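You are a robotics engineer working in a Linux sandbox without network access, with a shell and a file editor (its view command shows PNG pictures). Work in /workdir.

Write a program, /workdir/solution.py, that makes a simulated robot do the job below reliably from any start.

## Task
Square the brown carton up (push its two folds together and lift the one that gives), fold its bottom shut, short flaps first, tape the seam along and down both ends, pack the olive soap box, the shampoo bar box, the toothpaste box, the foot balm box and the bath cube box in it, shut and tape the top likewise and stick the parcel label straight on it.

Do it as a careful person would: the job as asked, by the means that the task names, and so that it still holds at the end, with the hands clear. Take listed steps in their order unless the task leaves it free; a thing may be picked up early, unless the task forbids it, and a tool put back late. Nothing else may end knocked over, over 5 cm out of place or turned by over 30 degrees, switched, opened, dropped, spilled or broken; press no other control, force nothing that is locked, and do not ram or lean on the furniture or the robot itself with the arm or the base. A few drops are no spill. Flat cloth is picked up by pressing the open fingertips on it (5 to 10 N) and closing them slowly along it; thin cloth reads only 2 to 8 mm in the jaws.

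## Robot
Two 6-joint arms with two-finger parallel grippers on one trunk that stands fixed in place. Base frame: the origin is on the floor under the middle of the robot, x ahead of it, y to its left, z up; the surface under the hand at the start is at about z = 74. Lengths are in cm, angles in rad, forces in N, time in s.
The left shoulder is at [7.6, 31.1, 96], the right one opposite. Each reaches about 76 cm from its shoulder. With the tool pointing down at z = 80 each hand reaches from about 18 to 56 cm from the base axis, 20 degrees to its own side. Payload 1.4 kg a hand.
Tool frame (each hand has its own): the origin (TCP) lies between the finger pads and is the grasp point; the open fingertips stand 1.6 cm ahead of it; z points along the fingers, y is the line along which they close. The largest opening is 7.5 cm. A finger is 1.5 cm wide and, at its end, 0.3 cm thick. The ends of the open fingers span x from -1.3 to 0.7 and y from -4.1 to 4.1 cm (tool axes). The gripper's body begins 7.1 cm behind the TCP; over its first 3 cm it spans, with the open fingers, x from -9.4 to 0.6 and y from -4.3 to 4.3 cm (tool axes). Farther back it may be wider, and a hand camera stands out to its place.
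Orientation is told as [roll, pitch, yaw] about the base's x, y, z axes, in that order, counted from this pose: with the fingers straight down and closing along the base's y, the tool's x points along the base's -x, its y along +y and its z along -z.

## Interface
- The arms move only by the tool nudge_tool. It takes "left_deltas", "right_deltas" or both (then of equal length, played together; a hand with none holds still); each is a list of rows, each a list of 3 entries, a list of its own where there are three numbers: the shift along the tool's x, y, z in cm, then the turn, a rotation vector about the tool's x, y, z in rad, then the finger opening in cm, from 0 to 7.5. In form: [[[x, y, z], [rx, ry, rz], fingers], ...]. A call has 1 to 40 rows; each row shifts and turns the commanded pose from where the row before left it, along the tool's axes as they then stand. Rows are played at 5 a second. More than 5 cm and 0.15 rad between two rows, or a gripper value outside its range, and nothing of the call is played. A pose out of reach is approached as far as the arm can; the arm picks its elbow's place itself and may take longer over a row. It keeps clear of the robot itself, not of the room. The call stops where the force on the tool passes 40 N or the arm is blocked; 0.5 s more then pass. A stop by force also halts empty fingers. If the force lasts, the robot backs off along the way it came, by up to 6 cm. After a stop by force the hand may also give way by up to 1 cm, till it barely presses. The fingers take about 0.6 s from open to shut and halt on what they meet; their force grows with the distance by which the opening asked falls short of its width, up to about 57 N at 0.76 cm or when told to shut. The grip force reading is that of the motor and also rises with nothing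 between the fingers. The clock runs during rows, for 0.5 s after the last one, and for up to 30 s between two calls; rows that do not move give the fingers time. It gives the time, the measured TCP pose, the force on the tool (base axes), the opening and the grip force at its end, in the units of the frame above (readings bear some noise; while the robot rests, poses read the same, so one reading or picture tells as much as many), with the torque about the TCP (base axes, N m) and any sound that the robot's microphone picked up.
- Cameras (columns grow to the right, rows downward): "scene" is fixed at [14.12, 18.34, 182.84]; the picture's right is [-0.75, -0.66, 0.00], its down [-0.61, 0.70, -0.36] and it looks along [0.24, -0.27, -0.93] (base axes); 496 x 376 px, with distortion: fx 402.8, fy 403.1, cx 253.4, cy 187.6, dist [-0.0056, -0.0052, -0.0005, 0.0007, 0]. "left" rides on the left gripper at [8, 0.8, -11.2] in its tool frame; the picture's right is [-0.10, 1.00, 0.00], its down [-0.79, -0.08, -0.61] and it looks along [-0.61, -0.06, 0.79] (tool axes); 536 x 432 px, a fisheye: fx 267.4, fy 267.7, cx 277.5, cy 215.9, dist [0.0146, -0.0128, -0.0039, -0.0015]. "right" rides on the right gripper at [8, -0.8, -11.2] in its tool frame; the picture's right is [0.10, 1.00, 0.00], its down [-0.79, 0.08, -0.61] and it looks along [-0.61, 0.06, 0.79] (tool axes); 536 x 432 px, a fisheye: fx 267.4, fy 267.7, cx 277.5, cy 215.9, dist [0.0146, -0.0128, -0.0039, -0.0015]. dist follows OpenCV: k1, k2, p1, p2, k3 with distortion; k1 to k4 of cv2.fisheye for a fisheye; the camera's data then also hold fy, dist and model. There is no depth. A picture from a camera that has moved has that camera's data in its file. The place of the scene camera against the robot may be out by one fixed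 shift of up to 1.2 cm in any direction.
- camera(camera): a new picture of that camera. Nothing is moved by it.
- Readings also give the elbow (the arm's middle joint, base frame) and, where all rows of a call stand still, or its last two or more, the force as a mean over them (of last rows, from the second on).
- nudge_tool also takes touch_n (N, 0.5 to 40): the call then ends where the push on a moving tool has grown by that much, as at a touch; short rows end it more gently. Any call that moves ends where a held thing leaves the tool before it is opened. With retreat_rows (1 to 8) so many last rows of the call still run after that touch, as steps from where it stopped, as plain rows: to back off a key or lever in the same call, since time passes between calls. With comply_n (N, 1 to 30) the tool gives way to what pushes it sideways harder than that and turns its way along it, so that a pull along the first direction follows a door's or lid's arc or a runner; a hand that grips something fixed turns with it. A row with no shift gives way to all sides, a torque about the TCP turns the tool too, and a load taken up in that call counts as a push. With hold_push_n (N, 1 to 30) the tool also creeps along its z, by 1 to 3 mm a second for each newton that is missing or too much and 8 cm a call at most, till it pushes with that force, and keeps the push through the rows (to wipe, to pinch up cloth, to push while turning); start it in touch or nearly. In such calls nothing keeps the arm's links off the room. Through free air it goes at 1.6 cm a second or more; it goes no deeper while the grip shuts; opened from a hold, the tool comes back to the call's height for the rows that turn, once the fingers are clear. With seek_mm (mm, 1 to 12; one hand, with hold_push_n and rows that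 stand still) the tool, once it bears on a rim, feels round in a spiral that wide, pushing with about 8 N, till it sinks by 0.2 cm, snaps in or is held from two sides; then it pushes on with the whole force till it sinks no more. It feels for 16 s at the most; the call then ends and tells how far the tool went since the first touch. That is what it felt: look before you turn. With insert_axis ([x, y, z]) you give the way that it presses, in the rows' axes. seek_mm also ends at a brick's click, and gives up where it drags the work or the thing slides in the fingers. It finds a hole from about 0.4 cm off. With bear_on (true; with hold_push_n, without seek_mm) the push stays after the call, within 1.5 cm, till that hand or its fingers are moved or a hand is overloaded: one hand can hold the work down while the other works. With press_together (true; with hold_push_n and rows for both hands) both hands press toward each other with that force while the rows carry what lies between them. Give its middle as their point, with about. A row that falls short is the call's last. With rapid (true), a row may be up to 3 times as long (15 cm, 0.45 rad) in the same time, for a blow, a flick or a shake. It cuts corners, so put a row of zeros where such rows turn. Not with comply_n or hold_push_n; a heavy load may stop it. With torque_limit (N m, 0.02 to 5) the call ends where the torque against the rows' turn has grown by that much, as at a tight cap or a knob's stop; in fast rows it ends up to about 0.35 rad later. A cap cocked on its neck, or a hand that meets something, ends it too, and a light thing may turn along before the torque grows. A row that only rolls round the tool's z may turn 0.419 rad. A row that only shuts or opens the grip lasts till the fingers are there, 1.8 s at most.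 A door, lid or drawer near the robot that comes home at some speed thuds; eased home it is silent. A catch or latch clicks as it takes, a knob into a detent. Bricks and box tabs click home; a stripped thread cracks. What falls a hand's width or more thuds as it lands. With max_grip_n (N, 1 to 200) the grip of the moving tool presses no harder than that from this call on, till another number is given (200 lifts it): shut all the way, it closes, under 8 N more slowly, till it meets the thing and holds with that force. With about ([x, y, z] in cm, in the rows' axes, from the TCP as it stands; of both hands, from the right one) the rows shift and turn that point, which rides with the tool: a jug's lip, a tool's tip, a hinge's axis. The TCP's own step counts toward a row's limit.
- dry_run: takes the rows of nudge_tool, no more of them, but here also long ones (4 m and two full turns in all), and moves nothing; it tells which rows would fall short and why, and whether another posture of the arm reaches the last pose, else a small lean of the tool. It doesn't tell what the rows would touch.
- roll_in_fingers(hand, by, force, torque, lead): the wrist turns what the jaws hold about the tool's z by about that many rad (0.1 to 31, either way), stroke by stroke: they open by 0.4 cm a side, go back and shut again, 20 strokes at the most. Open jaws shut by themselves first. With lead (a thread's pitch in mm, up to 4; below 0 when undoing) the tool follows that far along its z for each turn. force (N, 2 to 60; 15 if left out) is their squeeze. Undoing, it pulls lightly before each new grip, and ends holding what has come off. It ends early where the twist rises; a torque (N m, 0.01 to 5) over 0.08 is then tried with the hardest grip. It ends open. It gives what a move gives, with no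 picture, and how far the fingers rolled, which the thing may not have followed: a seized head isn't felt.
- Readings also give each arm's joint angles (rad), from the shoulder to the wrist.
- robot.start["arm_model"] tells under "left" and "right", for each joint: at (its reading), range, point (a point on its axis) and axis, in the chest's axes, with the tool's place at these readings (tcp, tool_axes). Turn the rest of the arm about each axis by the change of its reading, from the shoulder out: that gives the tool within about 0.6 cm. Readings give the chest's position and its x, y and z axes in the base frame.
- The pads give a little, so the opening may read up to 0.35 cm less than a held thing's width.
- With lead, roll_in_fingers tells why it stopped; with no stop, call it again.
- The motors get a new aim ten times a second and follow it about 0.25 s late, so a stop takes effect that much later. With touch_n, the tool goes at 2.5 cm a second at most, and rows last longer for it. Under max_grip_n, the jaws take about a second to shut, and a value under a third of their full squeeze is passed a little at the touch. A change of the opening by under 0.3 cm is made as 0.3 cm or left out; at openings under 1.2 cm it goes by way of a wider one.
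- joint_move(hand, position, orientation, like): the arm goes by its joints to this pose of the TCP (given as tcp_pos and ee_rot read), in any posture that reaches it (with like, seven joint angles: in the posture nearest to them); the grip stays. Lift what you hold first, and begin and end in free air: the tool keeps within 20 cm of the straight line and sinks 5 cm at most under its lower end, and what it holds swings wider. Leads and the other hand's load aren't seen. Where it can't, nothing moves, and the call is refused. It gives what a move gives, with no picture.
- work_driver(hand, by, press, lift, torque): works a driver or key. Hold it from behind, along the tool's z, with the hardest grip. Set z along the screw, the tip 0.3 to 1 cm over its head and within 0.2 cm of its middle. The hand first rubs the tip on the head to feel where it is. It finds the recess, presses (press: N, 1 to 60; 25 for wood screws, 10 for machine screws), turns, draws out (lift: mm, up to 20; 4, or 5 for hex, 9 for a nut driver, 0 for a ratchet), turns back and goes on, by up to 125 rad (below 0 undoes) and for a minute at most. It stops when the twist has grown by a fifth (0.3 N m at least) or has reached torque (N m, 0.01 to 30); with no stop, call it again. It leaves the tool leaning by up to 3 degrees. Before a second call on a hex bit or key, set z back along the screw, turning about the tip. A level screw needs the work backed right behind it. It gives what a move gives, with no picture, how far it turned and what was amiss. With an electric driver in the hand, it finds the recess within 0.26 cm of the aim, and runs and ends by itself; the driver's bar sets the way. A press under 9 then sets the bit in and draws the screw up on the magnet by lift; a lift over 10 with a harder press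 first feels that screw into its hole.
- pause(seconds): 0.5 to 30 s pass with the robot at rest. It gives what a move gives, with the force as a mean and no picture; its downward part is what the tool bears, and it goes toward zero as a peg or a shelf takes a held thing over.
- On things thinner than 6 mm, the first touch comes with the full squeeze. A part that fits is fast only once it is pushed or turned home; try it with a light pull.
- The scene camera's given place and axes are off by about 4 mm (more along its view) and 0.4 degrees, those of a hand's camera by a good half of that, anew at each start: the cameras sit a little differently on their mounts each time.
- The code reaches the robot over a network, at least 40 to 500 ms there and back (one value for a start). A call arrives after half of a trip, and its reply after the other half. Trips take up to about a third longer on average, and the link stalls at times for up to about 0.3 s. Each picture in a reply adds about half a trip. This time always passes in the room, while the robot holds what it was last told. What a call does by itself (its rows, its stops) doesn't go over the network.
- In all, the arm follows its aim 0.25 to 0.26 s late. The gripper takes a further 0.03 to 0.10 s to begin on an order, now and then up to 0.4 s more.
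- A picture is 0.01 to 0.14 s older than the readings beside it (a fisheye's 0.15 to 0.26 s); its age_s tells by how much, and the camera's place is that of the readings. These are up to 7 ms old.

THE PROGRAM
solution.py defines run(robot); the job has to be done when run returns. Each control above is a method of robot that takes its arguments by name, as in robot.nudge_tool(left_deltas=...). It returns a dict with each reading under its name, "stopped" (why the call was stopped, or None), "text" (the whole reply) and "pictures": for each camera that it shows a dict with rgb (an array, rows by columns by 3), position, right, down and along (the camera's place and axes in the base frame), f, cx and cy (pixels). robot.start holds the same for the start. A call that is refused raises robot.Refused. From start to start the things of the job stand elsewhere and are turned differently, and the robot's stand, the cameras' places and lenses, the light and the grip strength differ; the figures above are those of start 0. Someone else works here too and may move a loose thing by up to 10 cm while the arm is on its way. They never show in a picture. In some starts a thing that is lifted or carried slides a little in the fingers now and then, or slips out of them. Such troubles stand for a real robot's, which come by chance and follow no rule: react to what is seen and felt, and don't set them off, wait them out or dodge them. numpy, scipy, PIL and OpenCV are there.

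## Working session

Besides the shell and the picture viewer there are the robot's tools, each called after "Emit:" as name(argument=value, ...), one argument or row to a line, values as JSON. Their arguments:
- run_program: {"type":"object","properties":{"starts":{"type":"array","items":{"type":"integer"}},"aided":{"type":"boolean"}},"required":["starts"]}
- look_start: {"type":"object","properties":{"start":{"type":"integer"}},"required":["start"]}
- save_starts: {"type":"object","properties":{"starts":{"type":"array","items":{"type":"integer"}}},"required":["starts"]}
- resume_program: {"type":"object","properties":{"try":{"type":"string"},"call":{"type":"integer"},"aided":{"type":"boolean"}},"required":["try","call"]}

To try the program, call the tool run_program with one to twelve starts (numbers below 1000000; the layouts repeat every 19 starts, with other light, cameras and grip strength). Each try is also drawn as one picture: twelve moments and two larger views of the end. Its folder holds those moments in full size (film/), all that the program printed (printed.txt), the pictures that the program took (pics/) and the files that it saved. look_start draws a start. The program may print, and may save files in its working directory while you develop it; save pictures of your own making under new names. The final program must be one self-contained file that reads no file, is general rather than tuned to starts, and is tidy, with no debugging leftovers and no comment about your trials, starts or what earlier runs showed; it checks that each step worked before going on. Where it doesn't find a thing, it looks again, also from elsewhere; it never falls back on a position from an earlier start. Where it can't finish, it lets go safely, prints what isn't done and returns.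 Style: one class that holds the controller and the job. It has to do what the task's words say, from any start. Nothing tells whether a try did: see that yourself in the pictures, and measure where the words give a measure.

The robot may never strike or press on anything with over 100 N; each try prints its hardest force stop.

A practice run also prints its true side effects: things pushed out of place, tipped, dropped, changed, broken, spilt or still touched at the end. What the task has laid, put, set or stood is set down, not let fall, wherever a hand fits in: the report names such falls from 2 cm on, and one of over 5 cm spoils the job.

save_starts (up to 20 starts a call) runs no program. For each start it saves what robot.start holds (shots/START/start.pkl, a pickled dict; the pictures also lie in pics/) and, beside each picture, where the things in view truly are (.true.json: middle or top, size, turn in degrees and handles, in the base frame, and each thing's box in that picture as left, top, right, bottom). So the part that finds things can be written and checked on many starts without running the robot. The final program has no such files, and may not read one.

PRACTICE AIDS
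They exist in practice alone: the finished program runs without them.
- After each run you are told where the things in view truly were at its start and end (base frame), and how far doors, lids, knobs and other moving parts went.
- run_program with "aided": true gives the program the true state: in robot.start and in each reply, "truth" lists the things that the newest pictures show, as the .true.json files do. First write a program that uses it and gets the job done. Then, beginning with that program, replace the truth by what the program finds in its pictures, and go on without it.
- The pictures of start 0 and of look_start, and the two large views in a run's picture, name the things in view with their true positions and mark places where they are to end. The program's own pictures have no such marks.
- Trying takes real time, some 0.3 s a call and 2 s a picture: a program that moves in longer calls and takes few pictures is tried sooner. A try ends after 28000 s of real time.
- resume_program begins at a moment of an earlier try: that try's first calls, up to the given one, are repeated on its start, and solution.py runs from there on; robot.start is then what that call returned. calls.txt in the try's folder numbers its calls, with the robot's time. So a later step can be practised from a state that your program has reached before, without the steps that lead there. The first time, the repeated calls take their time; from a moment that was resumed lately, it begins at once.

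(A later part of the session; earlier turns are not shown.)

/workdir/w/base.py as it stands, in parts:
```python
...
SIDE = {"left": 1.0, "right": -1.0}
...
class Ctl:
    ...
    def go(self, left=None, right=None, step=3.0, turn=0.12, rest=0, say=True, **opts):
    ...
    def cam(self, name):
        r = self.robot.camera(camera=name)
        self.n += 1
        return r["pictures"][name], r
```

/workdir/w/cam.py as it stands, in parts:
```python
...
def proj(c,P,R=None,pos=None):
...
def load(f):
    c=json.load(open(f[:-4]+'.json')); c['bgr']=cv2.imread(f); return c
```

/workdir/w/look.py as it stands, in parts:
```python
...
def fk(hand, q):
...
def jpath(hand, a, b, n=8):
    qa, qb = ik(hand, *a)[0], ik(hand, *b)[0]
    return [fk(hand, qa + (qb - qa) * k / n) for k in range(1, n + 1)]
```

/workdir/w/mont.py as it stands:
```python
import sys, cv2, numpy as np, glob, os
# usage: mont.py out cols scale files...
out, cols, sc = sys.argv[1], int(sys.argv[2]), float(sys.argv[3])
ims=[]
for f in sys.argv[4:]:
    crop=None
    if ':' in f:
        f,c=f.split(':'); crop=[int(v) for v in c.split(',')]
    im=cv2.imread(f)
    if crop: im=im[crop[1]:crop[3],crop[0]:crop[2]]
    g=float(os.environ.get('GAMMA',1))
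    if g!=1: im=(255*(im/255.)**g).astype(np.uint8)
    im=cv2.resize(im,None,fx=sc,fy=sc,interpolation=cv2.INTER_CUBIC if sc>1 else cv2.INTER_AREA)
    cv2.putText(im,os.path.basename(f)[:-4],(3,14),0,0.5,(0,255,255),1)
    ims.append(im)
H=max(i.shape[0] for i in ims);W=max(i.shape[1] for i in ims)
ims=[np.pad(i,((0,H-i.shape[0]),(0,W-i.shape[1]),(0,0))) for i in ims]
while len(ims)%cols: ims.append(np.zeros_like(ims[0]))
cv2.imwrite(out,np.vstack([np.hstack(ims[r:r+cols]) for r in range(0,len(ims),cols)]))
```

Emit:
run_program(
  starts=[0],
  aided=true,
)

```text
start 0: the program crashed; ended at 60 s after 30 calls; force stops 0; side effects: none; picture: runs/004_start0/film.png
truly, at the start (base frame, cm): brown carton middle [43.1, -16.4, 74.2], turned -109.0 degrees; olive soap box middle [33.4, 25.3, 75.5], turned 24.0 degrees; brown carton inside top [38.8, -14.9, 82.3], turned -109.0 degrees; shampoo bar box middle [60.9, 8.6, 75.5], turned 154.0 degrees; toothpaste box middle [61.5, 20.3, 75.5], turned -130.0 degrees; foot balm box middle [49.1, 17.6, 75.8], turned 49.0 degrees; bath cube box middle [47.0, 30.0, 75.6], turned -52.0 degrees; parcel label middle [63.9, -34.3, 81.5], turned -98.0 degrees; brown carton right bottom flap middle [28.5, -32.0, 74.5], turned to -0.0 degrees (shut 90.0, open 0.0); brown carton back bottom flap middle [29.3, -28.6, 75.1], turned to 0.0 degrees (shut 90.0, open 0.0); brown carton back wall middle [37.9, -31.5, 75.1], turned to 178.0 degrees (shut 90.0, open 0.0); brown carton back top flap middle [46.6, -34.5, 75.1], turned to 0.0 degrees (shut 90.0, open 0.0); blue tape gun middle [49.9, -55.6, 76.9], turned -4.0 degrees; brown carton front bottom flap middle [34.4, -13.4, 74.2], turned to 0.0 degrees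 (shut 90.0, open 0.0)
truly, at the end (base frame, cm): brown carton middle [43.1, -16.4, 74.2], turned -109.0 degrees; olive soap box middle [33.4, 25.3, 75.5], turned 24.0 degrees; brown carton inside top [38.8, -14.9, 82.3], turned -109.0 degrees; shampoo bar box middle [60.9, 8.6, 75.5], turned 154.0 degrees; toothpaste box middle [61.5, 20.3, 75.5], turned -130.0 degrees; foot balm box middle [49.1, 17.6, 75.8], turned 49.0 degrees; bath cube box middle [47.0, 30.0, 75.6], turned -52.0 degrees; parcel label middle [63.9, -34.3, 81.5], turned -98.0 degrees; brown carton left bottom flap middle [35.9, -10.2, 74.8], turned to 0.0 degrees (shut 90.0, open 0.0); brown carton front bottom flap middle [34.4, -13.4, 74.2], turned to 0.0 degrees (shut 90.0, open 0.0); brown carton left wall middle [44.2, -13.0, 74.8], turned to 2.0 degrees (shut 90.0, open 0.0); brown carton left top flap middle [52.5, -15.9, 74.8], turned to 0.0 degrees (shut 90.0, open 0.0); brown carton front top flap middle [51.7, -19.3, 74.2], turned to 0.0 degrees (shut 90.0, open 0.0); brown carton back bottom flap middle [29.3, -28.6, 75.1], turned to 0.0 degrees (shut 90.0, open 0.0); brown carton back wall middle [37.9, -31.5, 75.1], turned to 178.0 degrees (shut 90.0, open 0.0); brown carton back top flap middle [46.6, -34.5, 75.1], turned to 0.0 degrees (shut 90.0, open 0.0)
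truly, parts that move: brown carton right bottom flap turns from 90 (shut) to 0 (open) degrees: -0 at the start, -0 to -0 on the way, -0 at the end; brown carton back bottom flap turns from 90 (shut) to 0 (open) degrees: 0 at the start, 0 to 0 on the way, 0 at the end; brown carton back wall turns from 90 (shut) to 0 (open) degrees: 178 at the start, 178 to 178 on the way, 178 at the end; brown carton back top flap turns from 90 (shut) to 0 (open) degrees: 0 at the start, 0 to 0 on the way, 0 at the end; brown carton front bottom flap turns from 90 (shut) to 0 (open) degrees: 0 at the start, 0 to 0 on the way, 0 at the end; brown carton left bottom flap turns from 90 (shut) to 0 (open) degrees: 0 at the start, 0 to 0 on the way, 0 at the end; brown carton left wall turns from 90 (shut) to 0 (open) degrees: 2 at the start, 2 to 2 on the way, 2 at the end; brown carton left top flap turns from 90 (shut) to 0 (open) degrees: 0 at the start, 0 to 0 on the way, 0 at the end
 6.4] gap=0.0 gf=39.1 
    [-0.84, -1.44, 7.07] [-0.01, -0.01, 0.0] [0.881, 1.096, 0.0, 1.049, 0.995, 1.567, 0.876] [0.88  1.128 1.061 0.953 1.571 0.88 ]
[23] t=46.2 r p=[32.98  8.05 75.79] err=[-0.02  0.05  2.29] rerr=[0.2 0.1 0.2] F=[-1.3, -1.8, 8.1] gap=0.0 gf=39.7 
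    [-1.33, -2.4, 8.54] [-0.01, 0.01, -0.03] [0.88, 1.096, 0.0, 1.049, 0.995, 1.567, 0.876] [0.88  1.137 1.063 0.941 1.571 0.88 ]
[24] t=47.7 r p=[32.97  8.05 75.76] err=[-0.03  0.05  2.76] rerr=[0.1 0.2 0.3] F=[-2.0, -3.1, 9.6] gap=0.0 gf=39.4 
    [-2.29, -3.66, 9.45] [-0.03, 0.01, -0.03] [0.88, 1.098, 0.0, 1.045, 0.998, 1.567, 0.876] [0.88  1.147 1.064 0.93  1.571 0.88 ]
[25] t=49.4 r p=[32.97  8.06 75.86] err=[-0.03  0.06  0.86] rerr=[0.3 0.1 0.3] F=[2.0, 1.4, 2.6] gap=0.0 gf=39.6 
    [2.48, 2.79, 2.9] [-0.05, 0.05, -0.02] [0.88, 1.094, 0.0, 1.051, 0.995, 1.567, 0.874] [0.88  1.109 1.056 0.977 1.571 0.88 ]
[26] t=50.9 r p=[32.97  8.05 75.9 ] err=[-0.03  0.05 -0.1 ] rerr=[0.3 0.1 0.3] F=[0.9, 0.9, -0.5] gap=0.0 gf=39.7 
    [1.04, 1.28, -0.18] [-0.04, -0.01, 0.02] [0.88, 1.093, 0.0, 1.051, 0.997, 1.567, 0.874] [0.88  1.091 1.049 1.001 1.571 0.88 ]
[27] t=52.4 r p=[32.83  7.86 76.35] err=[-0.17 -0.14 -0.65] rerr=[-0.2  0.5  0.3] F=[-0.1, -0.1, -1.1] gap=0.0 gf=39.4 
    [-0.24, -0.31, -0.73] [0.04, -0.01, 0.0] [0.88, 1.086, 0.0, 1.047, 1.018, 1.567, 0.874] [0.88  1.075 1.039 1.027 1.571 0.88 ]
[28] t=54.3 r p=[32.76  7.88 79.43] err=[-0.24 -0.12 -0.57] rerr=[-0.1  0.4  0.3] F=[0.1, 0.3, -0.7] gap=0.0 gf=39.9 
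    [0.14, -0.27, -1.1] [0.04, 0.02, 0.0] [0.881, 1.035, 0.0, 1.018, 1.094, 1.567, 0.876] [0.88  1.033 0.997 1.111 1.571 0.88 ]
margin right (array([ 0.69148919,  1.5017993 ,  0.24017101,  1.65000777,  0.90992861,
       -0.3947934 ]), np.float64(-0.46683426342172324))
[29] t=58.6 r p=[34.27  5.06 79.67] err=[-0.14  0.03 -0.01] rerr=[ 0.  -0.5  0.1] F=[-0.2, 0.0, -1.0] gap=0.0 gf=39.5 
[30] t=59.5 r p=[34.27  5.05 79.67] err=[-3.73 -2.95  2.67] rerr=[ 0.  -0.5  0.1] F=[-1.5, -1.0, -0.7] gap=0.0 gf=38.7 
Traceback (most recent call last):
  File "solution.py", line 213, in run
    print("   ", r["right_mean force"], r["right_moment"], r["right_joint angles"], np.round(ik("right", *c.cmd["right"])[0], 3))
                 ~^^^^^^^^^^^^^^^^^^^^
KeyError: 'right_mean force'
```

```bash
cd /workdir; cut -c1-170 runs/004_start0/printed.txt | sed -n 1,40p | grep -v margin; GAMMA=0.6 python3 w/mont.py w/m.png 3 1.2 $(ls runs/004_start0/pics/*.png | tail -n +4 | grep -v scene)
```

```text
       0.56898316]), np.float64(0.29964961455635386))
[1] t=4.6 r p=[35.83 -8.24 92.25] err=[-0.17 -0.24  0.25] rerr=[0.1 0.2 0.1] F=[-0.8, -0.8, 0.9] gap=7.5 gf=0.0 
       -1.16949576]), np.float64(0.4878194121771142))
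[2] t=10.6 l p=[35.15  8.87 99.87] err=[ 0.19  0.16 -0.18] rerr=[-0.   0.4  0.8] F=[0.3, 0.3, 0.1] gap=7.5 gf=0.0 
       -0.84840309]), np.float64(0.3186905322229425))
[5] t=15.5 r p=[35.96 -8.05 91.92] err=[-0.04 -0.05 -0.08] rerr=[-0.1  0.1 -0.5] F=[0.2, 0.5, 0.6] gap=7.5 gf=0.3 
[7] t=17.9 r p=[35.94 -8.09 91.94] err=[-0.06 -0.09 -0.06] rerr=[-0.1  0.2  0.1] F=[0.3, -0.1, -0.6] gap=0.0 gf=39.6 
       0.56898316]), np.float64(0.29964961455635386))
[10] t=22.8 r p=[35.97 -7.93 92.08] err=[-0.03  0.07  0.08] rerr=[ 0.2 -0.3  0.5] F=[-1.4, 0.0, -0.1] gap=0.0 gf=39.4 
       -0.44565469]), np.float64(0.17030124458705775))
[13] t=29.4 l p=[33.08 45.01 97.99] err=[ 0.08  0.01 -0.01] rerr=[-0.1 -0.6 -0.2] F=[-0.6, -0.6, -0.4] gap=7.5 gf=0.1 
       0.88021387]), np.float64(0.36541945293195466))
[14] t=32.2 r p=[33.05  8.1  80.34] err=[0.05 0.1  0.34] rerr=[0.2 0.1 0.3] F=[0.4, -0.2, -0.1] gap=0.0 gf=39.3 
[15] t=34.1 r p=[32.94  8.09 77.26] err=[-0.06  0.09  0.26] rerr=[0.3 0.  0.3] F=[0.1, -0.3, 0.5] gap=0.0 gf=40.1 
    [-0.79, -1.09, 0.78] [-0.02, 0.05, 0.01] [0.881, 1.068, 0.0, 1.042, 1.028, 1.567, 0.876] [0.88  1.075 1.039 1.027 1.571 0.88 ]
[16] t=35.6 r p=[32.98  8.11 76.8 ] err=[-0.02  0.11  0.4 ] rerr=[0.3 0.  0.3] F=[-0.8, 0.6, -0.2] gap=0.0 gf=38.9 
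    [-0.02, -0.1, 0.75] [0.01, 0.06, -0.01] [0.881, 1.079, 0.0, 1.042, 1.018, 1.567, 0.876] [0.88  1.085 1.045 1.012 1.571 0.88 ]
[17] t=37.1 r p=[32.92  8.09 76.48] err=[-0.08  0.09  0.48] rerr=[ 0.3 -0.1  0.3] F=[0.5, -1.0, 1.3] gap=0.0 gf=39.5 
    [0.99, 0.84, 0.64] [-0.01, 0.01, -0.02] [0.881, 1.079, 0.0, 1.052, 1.004, 1.567, 0.876] [0.88  1.091 1.049 1.001 1.571 0.88 ]
[18] t=38.6 r p=[32.9   8.09 76.01] err=[-0.1   0.09  0.41] rerr=[0.3 0.  0.3] F=[0.5, -0.3, 0.8] gap=0.0 gf=39.6 
    [-0.8, -1.12, 0.68] [-0.02, 0.04, 0.02] [0.881, 1.087, 0.0, 1.054, 0.995, 1.567, 0.876] [0.88  1.098 1.052 0.991 1.571 0.88 ]
[19] t=40.1 r p=[32.92  8.09 75.87] err=[-0.08  0.09  0.67] rerr=[ 0.4 -0.1  0.3] F=[-0.3, -1.0, 1.8] gap=0.0 gf=39.1 
    [-0.67, -1.41, 3.07] [0.01, -0.02, 0.02] [0.881, 1.089, 0.0, 1.059, 0.988, 1.567, 0.876] [0.88  1.105 1.055 0.982 1.571 0.88 ]
[20] t=41.6 r p=[32.93  8.09 75.85] err=[-0.07  0.09  1.05] rerr=[ 0.4 -0.1  0.3] F=[-1.6, -2.5, 4.0] gap=0.0 gf=39.5 
    [-2.0, -2.28, 3.52] [0.04, -0.02, 0.02] [0.881, 1.089, 0.0, 1.059, 0.988, 1.567, 0.876] [0.88  1.113 1.057 0.972 1.571 0.88 ]
[21] t=43.1 r p=[32.95  8.09 75.83] err=[-0.05  0.09  1.43] rerr=[0.2 0.1 0.3] F=[-0.5, -0.6, 4.7] gap=0.0 gf=39.7 
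    [-0.8, -1.13, 4.81] [-0.04, 0.02, -0.01] [0.881, 1.094, 0.0, 1.049, 0.997, 1.567, 0.876] [0.88  1.12  1.059 0.962 1.571 0.88 ]
[22] t=44.7 r p=[32.97  8.05 75.81] err=[-0.03  0.05  1.81] rerr=[0.2 0.1 0.2] F=[-0.9, -1.3, 6.4] gap=0.0 gf=39.1 
    [-0.84, -1.44, 7.07] [-0.01, -0.01, 0.0] [0.881, 1.096, 0.0, 1.049, 0.995, 1.567, 0.876] [0.88  1.128 1.061 0.953 1.571 0.88 ]
[23] t=46.2 r p=[32.98  8.05 75.79] err=[-0.02  0.05  2.29] rerr=[0.2 0.1 0.2] F=[-1.3, -1.8, 8.1] gap=0.0 gf=39.7 
    [-1.33, -2.4, 8.54] [-0.01, 0.01, -0.03] [0.88, 1.096, 0.0, 1.049, 0.995, 1.567, 0.876] [0.88  1.137 1.063 0.941 1.571 0.88 ]
[24] t=47.7 r p=[32.97  8.05 75.76] err=[-0.03  0.05  2.76] rerr=[0.1 0.2 0.3] F=[-2.0, -3.1, 9.6] gap=0.0 gf=39.4 
    [-2.29, -3.66, 9.45] [-0.03, 0.01, -0.03] [0.88, 1.098, 0.0, 1.045, 0.998, 1.567, 0.876] [0.88  1.147 1.064 0.93  1.571 0.88 ]
[25] t=49.4 r p=[32.97  8.06 75.86] err=[-0.03  0.06  0.86] rerr=[0.3 0.1 0.3] F=[2.0, 1.4, 2.6] gap=0.0 gf=39.6 
```

View /workdir/w/m.png

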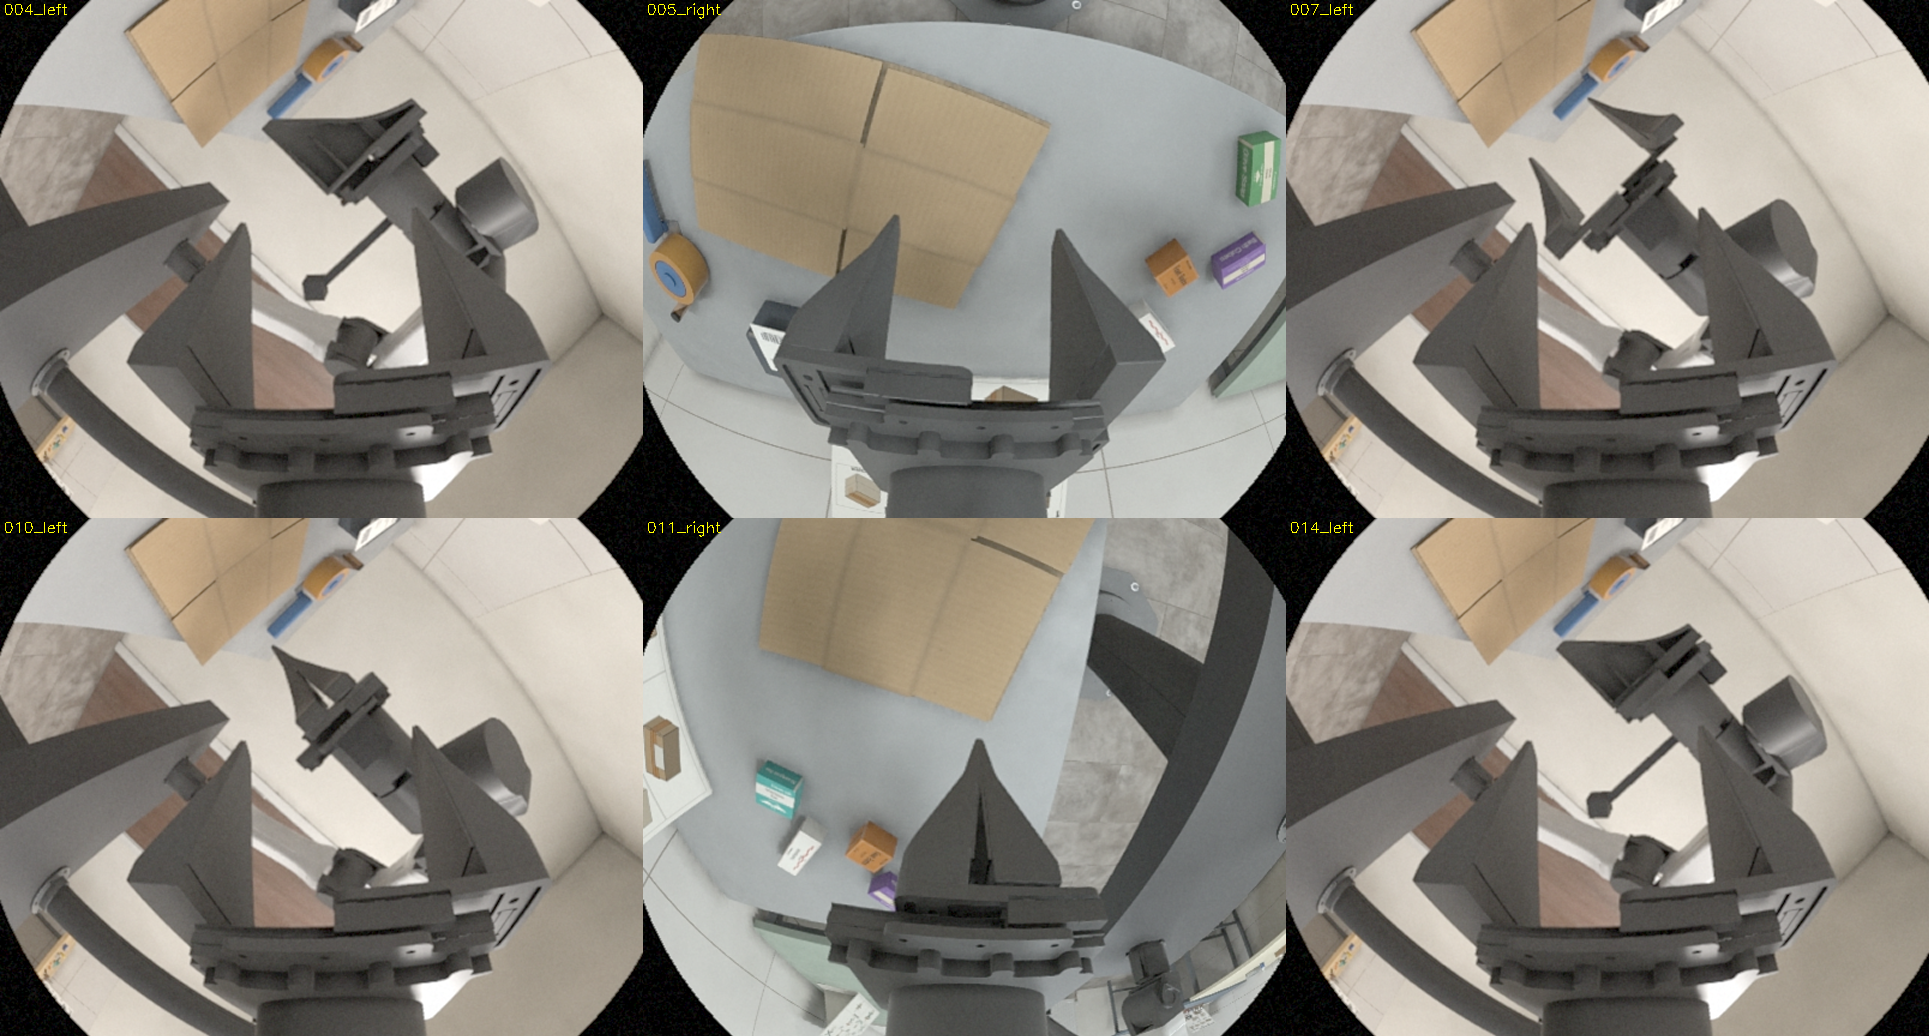

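```bash
cd /workdir; cat >> w/cam.py <<'EOF'
def ortho(c,o,ex,ey,xr,yr,res=20,R=None,pos=None,grid=0,gamma=1):
    xs=np.arange(xr[0],xr[1],1/res); ys=np.arange(yr[0],yr[1],1/res)
    X,Y=np.meshgrid(xs,ys); P=np.array(o)+X.reshape(-1,1)*np.array(ex)+Y.reshape(-1,1)*np.array(ey)
    uv=proj(c,P,R,pos).reshape(X.shape+(2,)).astype(np.float32)
    im=cv2.remap(c['bgr'],uv[...,0],uv[...,1],cv2.INTER_CUBIC)
    im=(255*(im/255.)**gamma).astype(np.uint8)
    if grid:
        ov=im.copy()
        for x in np.arange(np.ceil(xr[0]/grid)*grid,xr[1],grid):
            u=int((x-xr[0])*res); cv2.line(ov,(u,0),(u,im.shape[0]),(255,255,0),1)
        for y in np.arange(np.ceil(yr[0]/grid)*grid,yr[1],grid):
            v=int((y-yr[0])*res); cv2.line(ov,(0,v),(im.shape[1],v),(255,255,0),1)
        im=cv2.addWeighted(ov,0.3,im,0.7,0)
        for x in np.arange(np.ceil(xr[0]/grid)*grid,xr[1],grid): cv2.putText(im,f'{x:g}',(int((x-xr[0])*res)+1,10),0,0.35,(0,0,255),1)
        for y in np.arange(np.ceil(yr[0]/grid)*grid,yr[1],grid): cv2.putText(im,f'{y:g}',(0,int((y-yr[0])*res)-1),0,0.35,(0,0,255),1)
    return im
EOF
python3 - <<'EOF'
import sys; sys.path.insert(0,'/workdir/w')
from cam import *
d='/workdir/runs/004_start0/pics/'
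a=ortho(load(d+'014_left.png'),[36,-8,92],[-1,0,0],[0,0,-1],(-16,14),(-28,6),20,grid=2,gamma=0.6)
b=ortho(load(d+'007_left.png'),[36,-8,92],[-1,0,0],[0,0,-1],(-14,14),(-28,6),20,grid=2,gamma=0.6)
c=ortho(load(d+'010_left.png'),[36,-8,92],[-1,0,0],[0,0,-1],(-14,14),(-28,6),20,grid=2,gamma=0.6)
cv2.imwrite('/workdir/w/m.png',np.hstack([a,b,c]))
d='/workdir/runs/003_start0/pics/'
ims=[]
for f,z in (('034_right',79.5),('034_right',74.2),('019_right',79.5)):
    ims.append(ortho(load(d+f+'.png'),[49.9,-55.6,z],[np.cos(np.radians(-4)),np.sin(np.radians(-4)),0],[np.sin(np.radians(-4)),-np.cos(np.radians(-4)),0],(-18,19),(-10,9),24,grid=2,gamma=0.8))
d='/workdir/runs/002_start0/pics/'
ims.append(ortho(load(d+'030_right.png'),[49.9,-55.6,79.5],[np.cos(np.radians(-4)),np.sin(np.radians(-4)),0],[np.sin(np.radians(-4)),-np.cos(np.radians(-4)),0],(-18,19),(-10,9),24,grid=2,gamma=0.8))
cv2.imwrite('/workdir/w/m2.png',np.vstack([np.hstack(ims[:2]),np.hstack(ims[2:])]))
EOF
```

```text
(no output)
```

View /workdir/w/m.png

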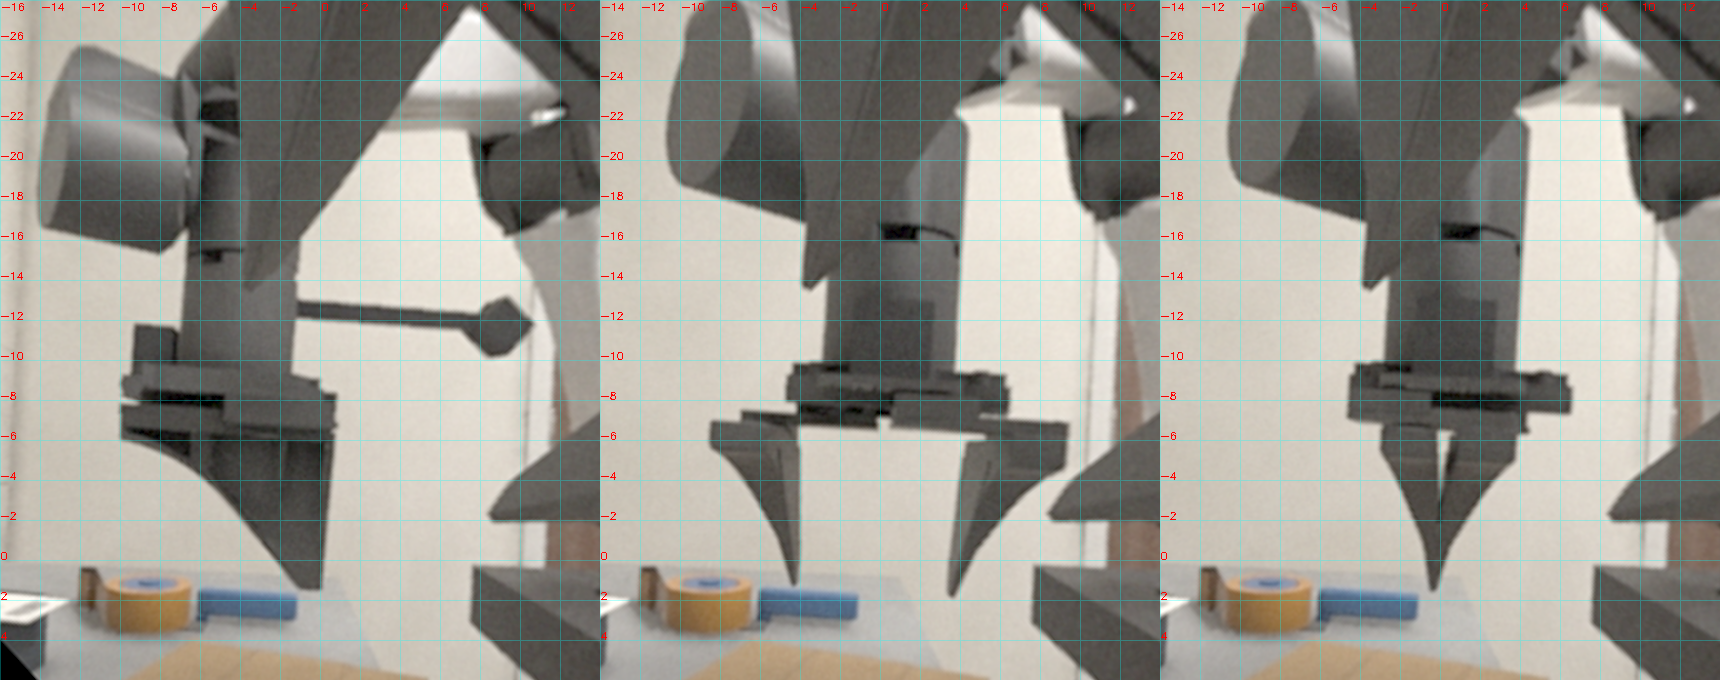

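View /workdir/w/m2.png

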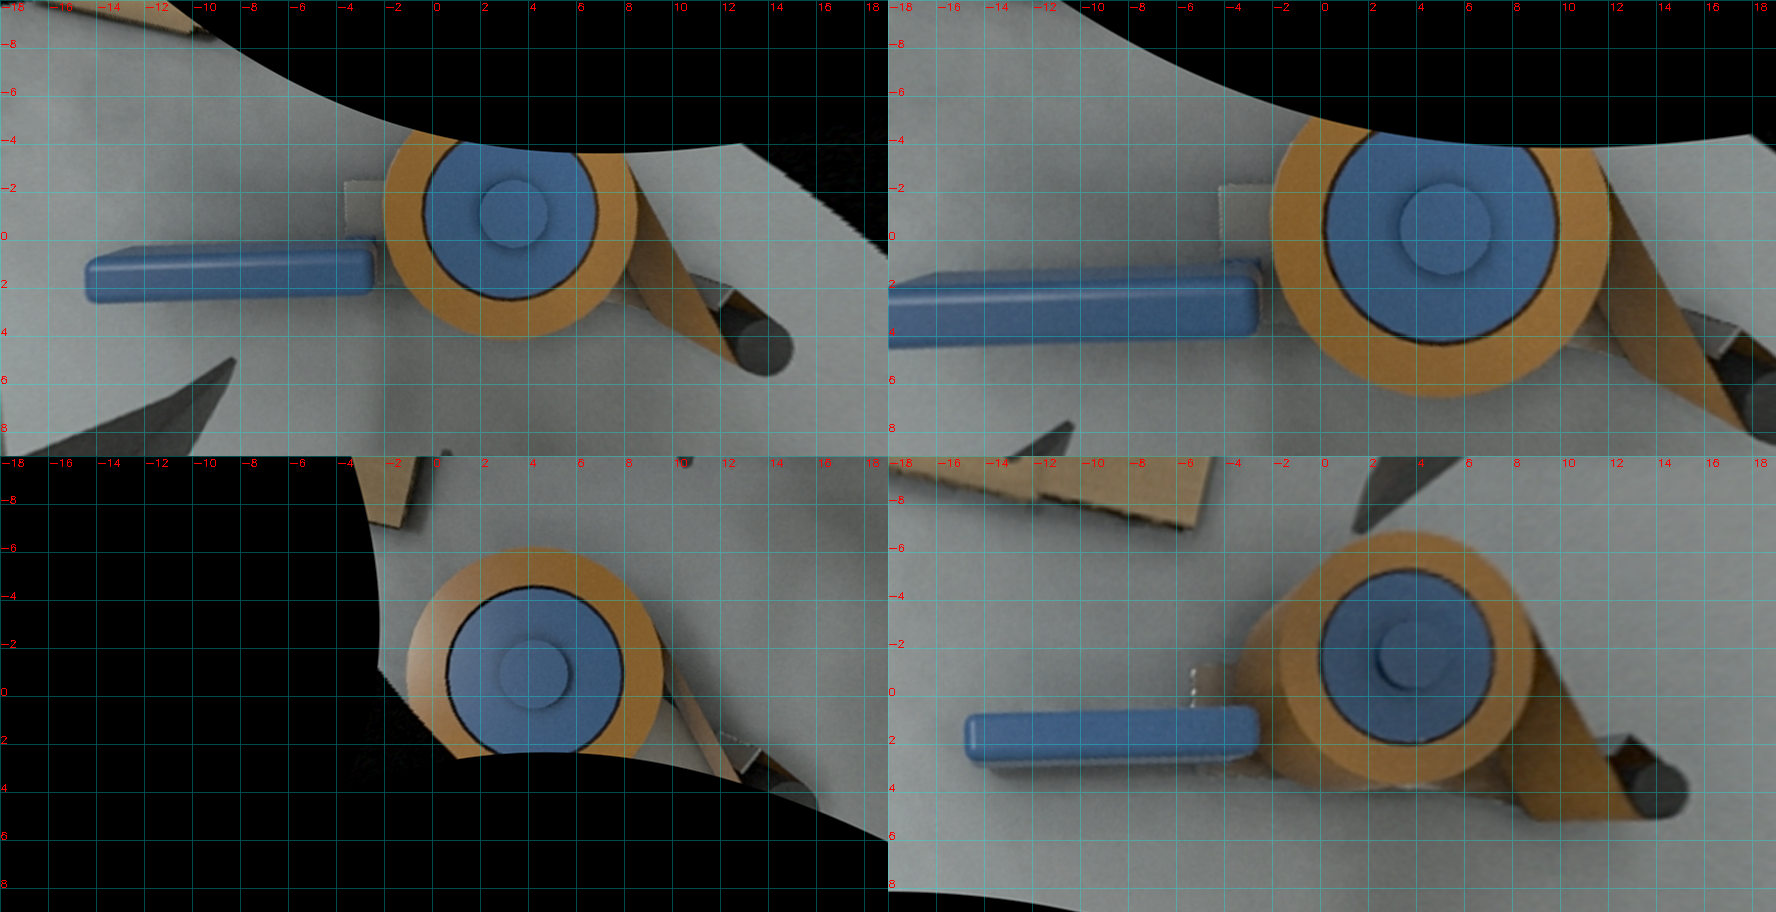

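```bash
cd /workdir
cat > w/e4.py <<'EOF'

def run(robot):
    c = Ctl(robot)
    paths = {}
    for h in SIDE:
        P = fk(h, np.array([-1.25, -0.1, 1.5, 1.35, 1.57, 0.0]))
        paths[h] = jpath(h, c.cmd[h], P, 8)
    c.go(**paths, rest=2, say=False)
    p, r = c.cam("scene")
    json.dump(r["truth"], open("truth.json", "w"))
EOF
cat w/base.py w/look.py w/e4.py > solution.py
```

```text
(no output)
```

Emit:
run_program(
  starts=[15,18,1,16],
  aided=true,
)

```text
start 15: the program ran to its end; ended at 5 s after 2 calls; force stops 0; side effects: none; picture: runs/005_start15/film.png
truly, at the start (base frame, cm): brown carton middle [24.6, -18.1, 74.2], turned -129.0 degrees; olive soap box middle [62.6, -17.4, 75.5], turned -175.0 degrees; brown carton inside top [21.1, -15.3, 82.3], turned -129.0 degrees; shampoo bar box middle [39.0, 9.3, 75.5], turned 115.0 degrees; toothpaste box middle [49.9, 3.3, 75.5], turned -65.0 degrees; foot balm box middle [69.1, -4.3, 75.8], turned -19.0 degrees; bath cube box middle [42.8, -8.5, 75.6], turned 92.0 degrees; parcel label middle [28.3, -47.1, 81.5], turned -149.0 degrees; brown carton front top flap middle [31.7, -23.8, 74.2], turned to 0.0 degrees (shut 90.0, open 0.0); brown carton left top flap middle [33.6, -20.8, 74.8], turned to 0.0 degrees (shut 90.0, open 0.0); brown carton back top flap middle [21.7, -36.2, 75.1], turned to 0.0 degrees (shut 90.0, open 0.0); brown carton left wall middle [26.8, -15.3, 74.8], turned to 2.0 degrees (shut 90.0, open 0.0); brown carton back wall middle [14.6, -30.5, 75.1], turned to 178.0 degrees (shut 90.0, open 0.0); label feeder middle [29.7, -49.4, 77.7], turned -149.0 degrees; brown carton left bottom flap middle [20.0, -9.9, 74.8], turned to 0.0 degrees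 (shut 90.0, open 0.0); brown carton front bottom flap middle [17.5, -12.3, 74.2], turned to 0.0 degrees (shut 90.0, open 0.0)
truly, at the end (base frame, cm): brown carton middle [24.6, -18.1, 74.2], turned -129.0 degrees; olive soap box middle [62.6, -17.4, 75.5], turned -175.0 degrees; brown carton inside top [21.1, -15.3, 82.3], turned -129.0 degrees; shampoo bar box middle [39.0, 9.3, 75.5], turned 115.0 degrees; toothpaste box middle [49.9, 3.3, 75.5], turned -65.0 degrees; foot balm box middle [69.1, -4.3, 75.8], turned -19.0 degrees; bath cube box middle [42.8, -8.5, 75.6], turned 92.0 degrees; parcel label middle [28.3, -47.1, 81.5], turned -149.0 degrees; blue tape gun middle [3.9, -55.5, 76.9], turned -54.0 degrees; label feeder middle [29.7, -49.4, 77.7], turned -149.0 degrees; brown carton back top flap middle [21.7, -36.2, 75.1], turned to 0.0 degrees (shut 90.0, open 0.0); brown carton back wall middle [14.6, -30.5, 75.1], turned to 178.0 degrees (shut 90.0, open 0.0)
truly, parts that move: brown carton front top flap turns from 90 (shut) to 0 (open) degrees: 0 at the start, 0 to 0 on the way, 0 at the end; brown carton left top flap turns from 90 (shut) to 0 (open) degrees: 0 at the start, 0 to 0 on the way, 0 at the end; brown carton back top flap turns from 90 (shut) to 0 (open) degrees: 0 at the start, 0 to 0 on the way, 0 at the end; brown carton left wall turns from 90 (shut) to 0 (open) degrees: 2 at the start, 2 to 2 on the way, 2 at the end; brown carton back wall turns from 90 (shut) to 0 (open) degrees: 178 at the start, 178 to 178 on the way, 178 at the end; brown carton left bottom flap turns from 90 (shut) to 0 (open) degrees: 0 at the start, 0 to 0 on the way, 0 at the end; brown carton front bottom flap turns from 90 (shut) to 0 (open)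 degrees: 0 at the start, 0 to 0 on the way, 0 at the end

start 18: the program ran to its end; ended at 5 s after 2 calls; force stops 0; side effects: none; picture: runs/005_start18/film.png
truly, at the start (base frame, cm): brown carton middle [29.0, -17.0, 74.2], turned -90.0 degrees; olive soap box middle [19.8, 8.0, 75.5], turned 22.0 degrees; brown carton inside top [24.5, -17.0, 82.3], turned -90.0 degrees; shampoo bar box middle [48.9, 11.4, 75.5], turned -55.0 degrees; toothpaste box middle [22.4, 17.0, 75.5], turned 14.0 degrees; foot balm box middle [52.3, -9.2, 75.8], turned -37.0 degrees; bath cube box middle [38.0, 0.4, 75.6], turned 54.0 degrees; parcel label middle [51.0, -45.0, 81.5], turned -90.0 degrees; brown carton back wall middle [29.0, -33.0, 75.1], turned to 178.0 degrees (shut 90.0, open 0.0); brown carton back top flap middle [38.1, -33.0, 75.1], turned to 0.0 degrees (shut 90.0, open 0.0); brown carton left wall middle [29.0, -13.5, 74.8], turned to 2.0 degrees (shut 90.0, open 0.0); brown carton front top flap middle [38.1, -17.0, 74.2], turned to 0.0 degrees (shut 90.0, open 0.0); brown carton left top flap middle [37.7, -13.5, 74.8], turned to 0.0 degrees (shut 90.0, open 0.0); brown carton back bottom flap middle [19.9, -33.0, 75.1], turned to 0.0 degrees (shut 90.0, open 0.0); brown carton front bottom flap middle [19.9, -17.0, 74.2], turned to 0.0 degrees (shut 90.0, open 0.0); brown carton left bottom flap middle [20.3, -13.5, 74.8], turned to 0.0 degrees (shut 90.0, open 0.0)
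truly, at the end (base frame, cm): brown carton middle [29.0, -17.0, 74.2], turned -90.0 degrees; olive soap box middle [19.8, 8.0, 75.5], turned 22.0 degrees; brown carton inside top [24.5, -17.0, 82.3], turned -90.0 degrees; shampoo bar box middle [48.9, 11.4, 75.5], turned -55.0 degrees; toothpaste box middle [22.4, 17.0, 75.5], turned 14.0 degrees; foot balm box middle [52.3, -9.2, 75.8], turned -37.0 degrees; bath cube box middle [38.0, 0.4, 75.6], turned 54.0 degrees; parcel label middle [51.0, -45.0, 81.5], turned -90.0 degrees; blue tape gun middle [31.9, -58.6, 76.9], turned 10.0 degrees; brown carton right bottom flap middle [20.2, -36.5, 74.5], turned to -0.0 degrees (shut 90.0, open 0.0); brown carton back bottom flap middle [19.9, -33.0, 75.1], turned to 0.0 degrees (shut 90.0, open 0.0); brown carton right wall middle [29.0, -36.5, 74.5], turned to 2.0 degrees (shut 90.0, open 0.0); brown carton back wall middle [29.0, -33.0, 75.1], turned to 178.0 degrees (shut 90.0, open 0.0)
truly, parts that move: brown carton back wall turns from 90 (shut) to 0 (open) degrees: 178 at the start, 178 to 178 on the way, 178 at the end; brown carton back top flap turns from 90 (shut) to 0 (open) degrees: 0 at the start, 0 to 0 on the way, 0 at the end; brown carton left wall turns from 90 (shut) to 0 (open) degrees: 2 at the start, 2 to 2 on the way, 2 at the end; brown carton front top flap turns from 90 (shut) to 0 (open) degrees: 0 at the start, 0 to 0 on the way, 0 at the end; brown carton left top flap turns from 90 (shut) to 0 (open) degrees: 0 at the start, 0 to 0 on the way, 0 at the end; brown carton back bottom flap turns from 90 (shut) to 0 (open) degrees: 0 at the start, 0 to 0 on the way, 0 at the end; brown carton front bottom flap turns from 90 (shut) to 0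 (open) degrees: 0 at the start, 0 to 0 on the way, 0 at the end; brown carton left bottom flap turns from 90 (shut) to 0 (open) degrees: 0 at the start, 0 to 0 on the way, 0 at the end

start 1: the program ran to its end; ended at 6 s after 2 calls; force stops 0; side effects: none; picture: runs/005_start1/film.png
truly, at the start (base frame, cm): brown carton middle [27.8, -8.3, 74.2], turned -92.0 degrees; olive soap box middle [52.7, 16.8, 75.5], turned -159.0 degrees; brown carton inside top [23.3, -8.2, 82.3], turned -92.0 degrees; shampoo bar box middle [22.2, 17.4, 75.5], turned -127.0 degrees; toothpaste box middle [42.9, 14.0, 75.5], turned 101.0 degrees; foot balm box middle [53.2, -6.2, 75.8], turned -11.0 degrees; bath cube box middle [49.7, 33.6, 75.6], turned -122.0 degrees; parcel label middle [58.7, -36.7, 81.5], turned -84.0 degrees; brown carton back top flap middle [36.5, -24.6, 75.1], turned to 0.0 degrees (shut 90.0, open 0.0); brown carton back wall middle [27.4, -24.3, 75.1], turned to 178.0 degrees (shut 90.0, open 0.0); brown carton front top flap middle [36.9, -8.6, 74.2], turned to 0.0 degrees (shut 90.0, open 0.0); brown carton left top flap middle [36.6, -5.1, 74.8], turned to 0.0 degrees (shut 90.0, open 0.0); brown carton left wall middle [27.9, -4.8, 74.8], turned to 2.0 degrees (shut 90.0, open 0.0); brown carton back bottom flap middle [18.2, -24.1, 75.1], turned to 0.0 degrees (shut 90.0, open 0.0); brown carton front bottom flap middle [18.7, -8.1, 74.2], turned to 0.0 degrees (shut 90.0, open 0.0); brown carton left bottom flap middle [19.1, -4.6, 74.8], turned to 0.0 degrees (shut 90.0, open 0.0)
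truly, at the end (base frame, cm): brown carton middle [27.8, -8.3, 74.2], turned -92.0 degrees; olive soap box middle [52.7, 16.8, 75.5], turned -159.0 degrees; brown carton inside top [23.3, -8.2, 82.3], turned -92.0 degrees; shampoo bar box middle [22.2, 17.4, 75.5], turned -127.0 degrees; toothpaste box middle [42.9, 14.0, 75.5], turned 101.0 degrees; foot balm box middle [53.2, -6.2, 75.8], turned -11.0 degrees; bath cube box middle [49.7, 33.6, 75.6], turned -122.0 degrees; parcel label middle [58.7, -36.7, 81.5], turned -84.0 degrees; blue tape gun middle [35.9, -44.4, 76.9], turned 22.0 degrees
truly, parts that move: brown carton back top flap turns from 90 (shut) to 0 (open) degrees: 0 at the start, 0 to 0 on the way, 0 at the end; brown carton back wall turns from 90 (shut) to 0 (open) degrees: 178 at the start, 178 to 178 on the way, 178 at the end; brown carton front top flap turns from 90 (shut) to 0 (open) degrees: 0 at the start, 0 to 0 on the way, 0 at the end; brown carton left top flap turns from 90 (shut) to 0 (open) degrees: 0 at the start, 0 to 0 on the way, 0 at the end; brown carton left wall turns from 90 (shut) to 0 (open) degrees: 2 at the start, 2 to 2 on the way, 2 at the end; brown carton back bottom flap turns from 90 (shut) to 0 (open) degrees: 0 at the start, 0 to 0 on the way, 0 at the end; brown carton front bottom flap turns from 90 (shut) to 0 (open) degrees: 0 at the start, 0 to 0 on the way, 0 at the end; brown carton left bottom flap turns from 90 (shut) to 0 (open) degrees: 0 at the start, 0 to 0 on the way, 0 at the end

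start 16: the program ran to its end; ended at 7 s after 2 calls; force stops 0; side effects: none; picture: runs/005_start16/film.png
truly, at the start (base frame, cm): olive soap box middle [66.8, 31.8, 75.5], turned 117.0 degrees; brown carton inside top [44.5, 6.3, 82.3], turned -80.0 degrees; shampoo bar box middle [42.0, 42.5, 75.5], turned -154.0 degrees; toothpaste box middle [71.0, 17.3, 75.5], turned 75.0 degrees; foot balm box middle [37.4, 22.2, 75.8], turned -80.0 degrees; bath cube box middle [47.0, 28.3, 75.6], turned -98.0 degrees; parcel label middle [74.5, -27.7, 81.5], turned -102.0 degrees; brown carton front bottom flap middle [39.9, 5.4, 74.2], turned to 0.0 degrees (shut 90.0, open 0.0); brown carton left bottom flap middle [39.7, 8.9, 74.8], turned to 0.0 degrees (shut 90.0, open 0.0); brown carton back bottom flap middle [42.8, -10.3, 75.1], turned to 0.0 degrees (shut 90.0, open 0.0); brown carton left wall middle [48.2, 10.5, 74.8], turned to 2.0 degrees (shut 90.0, open 0.0); brown carton back wall middle [51.8, -8.7, 75.1], turned to 178.0 degrees (shut 90.0, open 0.0); brown carton left top flap middle [56.8, 12.1, 74.8], turned to 0.0 degrees (shut 90.0, open 0.0); brown carton front top flap middle [57.9, 8.7, 74.2], turned to 0.0 degrees (shut 90.0, open 0.0); brown carton back top flap middle [60.8, -7.0, 75.1], turned to 0.0 degrees (shut 90.0, open 0.0)
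truly, at the end (base frame, cm): olive soap box middle [66.8, 31.8, 75.5], turned 117.0 degrees; brown carton inside top [44.5, 6.3, 82.3], turned -80.0 degrees; shampoo bar box middle [42.0, 42.5, 75.5], turned -154.0 degrees; toothpaste box middle [71.0, 17.3, 75.5], turned 75.0 degrees; foot balm box middle [37.4, 22.2, 75.8], turned -80.0 degrees; bath cube box middle [47.0, 28.3, 75.6], turned -98.0 degrees; parcel label middle [74.5, -27.7, 81.5], turned -102.0 degrees
truly, parts that move: brown carton front bottom flap turns from 90 (shut) to 0 (open) degrees: 0 at the start, 0 to 0 on the way, 0 at the end; brown carton left bottom flap turns from 90 (shut) to 0 (open) degrees: 0 at the start, 0 to 0 on the way, 0 at the end; brown carton back bottom flap turns from 90 (shut) to 0 (open) degrees: 0 at the start, 0 to 0 on the way, 0 at the end; brown carton left wall turns from 90 (shut) to 0 (open) degrees: 2 at the start, 2 to 2 on the way, 2 at the end; brown carton back wall turns from 90 (shut) to 0 (open) degrees: 178 at the start, 178 to 178 on the way, 178 at the end; brown carton left top flap turns from 90 (shut) to 0 (open) degrees: 0 at the start, 0 to 0 on the way, 0 at the end; brown carton front top flap turns from 90 (shut) to 0 (open) degrees: 0 at the start, 0 to 0 on the way, 0 at the end; brown carton back top flap turns from 90 (shut) to 0 (open) degrees: 0 at the start, 0 to 0 on the way, 0 at the end
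```

```bash
cd /workdir; python3 - <<'EOF'
import sys,glob; sys.path.insert(0,'/workdir/w')
from cam import *
ims=[];raw=[]
for s in (15,18,1,16):
    f=sorted(glob.glob(f'runs/005_start{s}/pics/*scene.png'))[-1]
    c=load(f); raw.append(c['bgr'])
    ims.append(ortho(c,[0,0,74],[0,-1,0],[-1,0,0],(-55,80),(-100,15),3.67,grid=10)[:422,:496])
ims=[np.pad(i,((0,422-i.shape[0]),(0,496-i.shape[1]),(0,0))) for i in ims]
cv2.imwrite('w/m.png',np.vstack([np.hstack(raw),np.hstack(ims)]))
EOF
```

```text
(no output)
```

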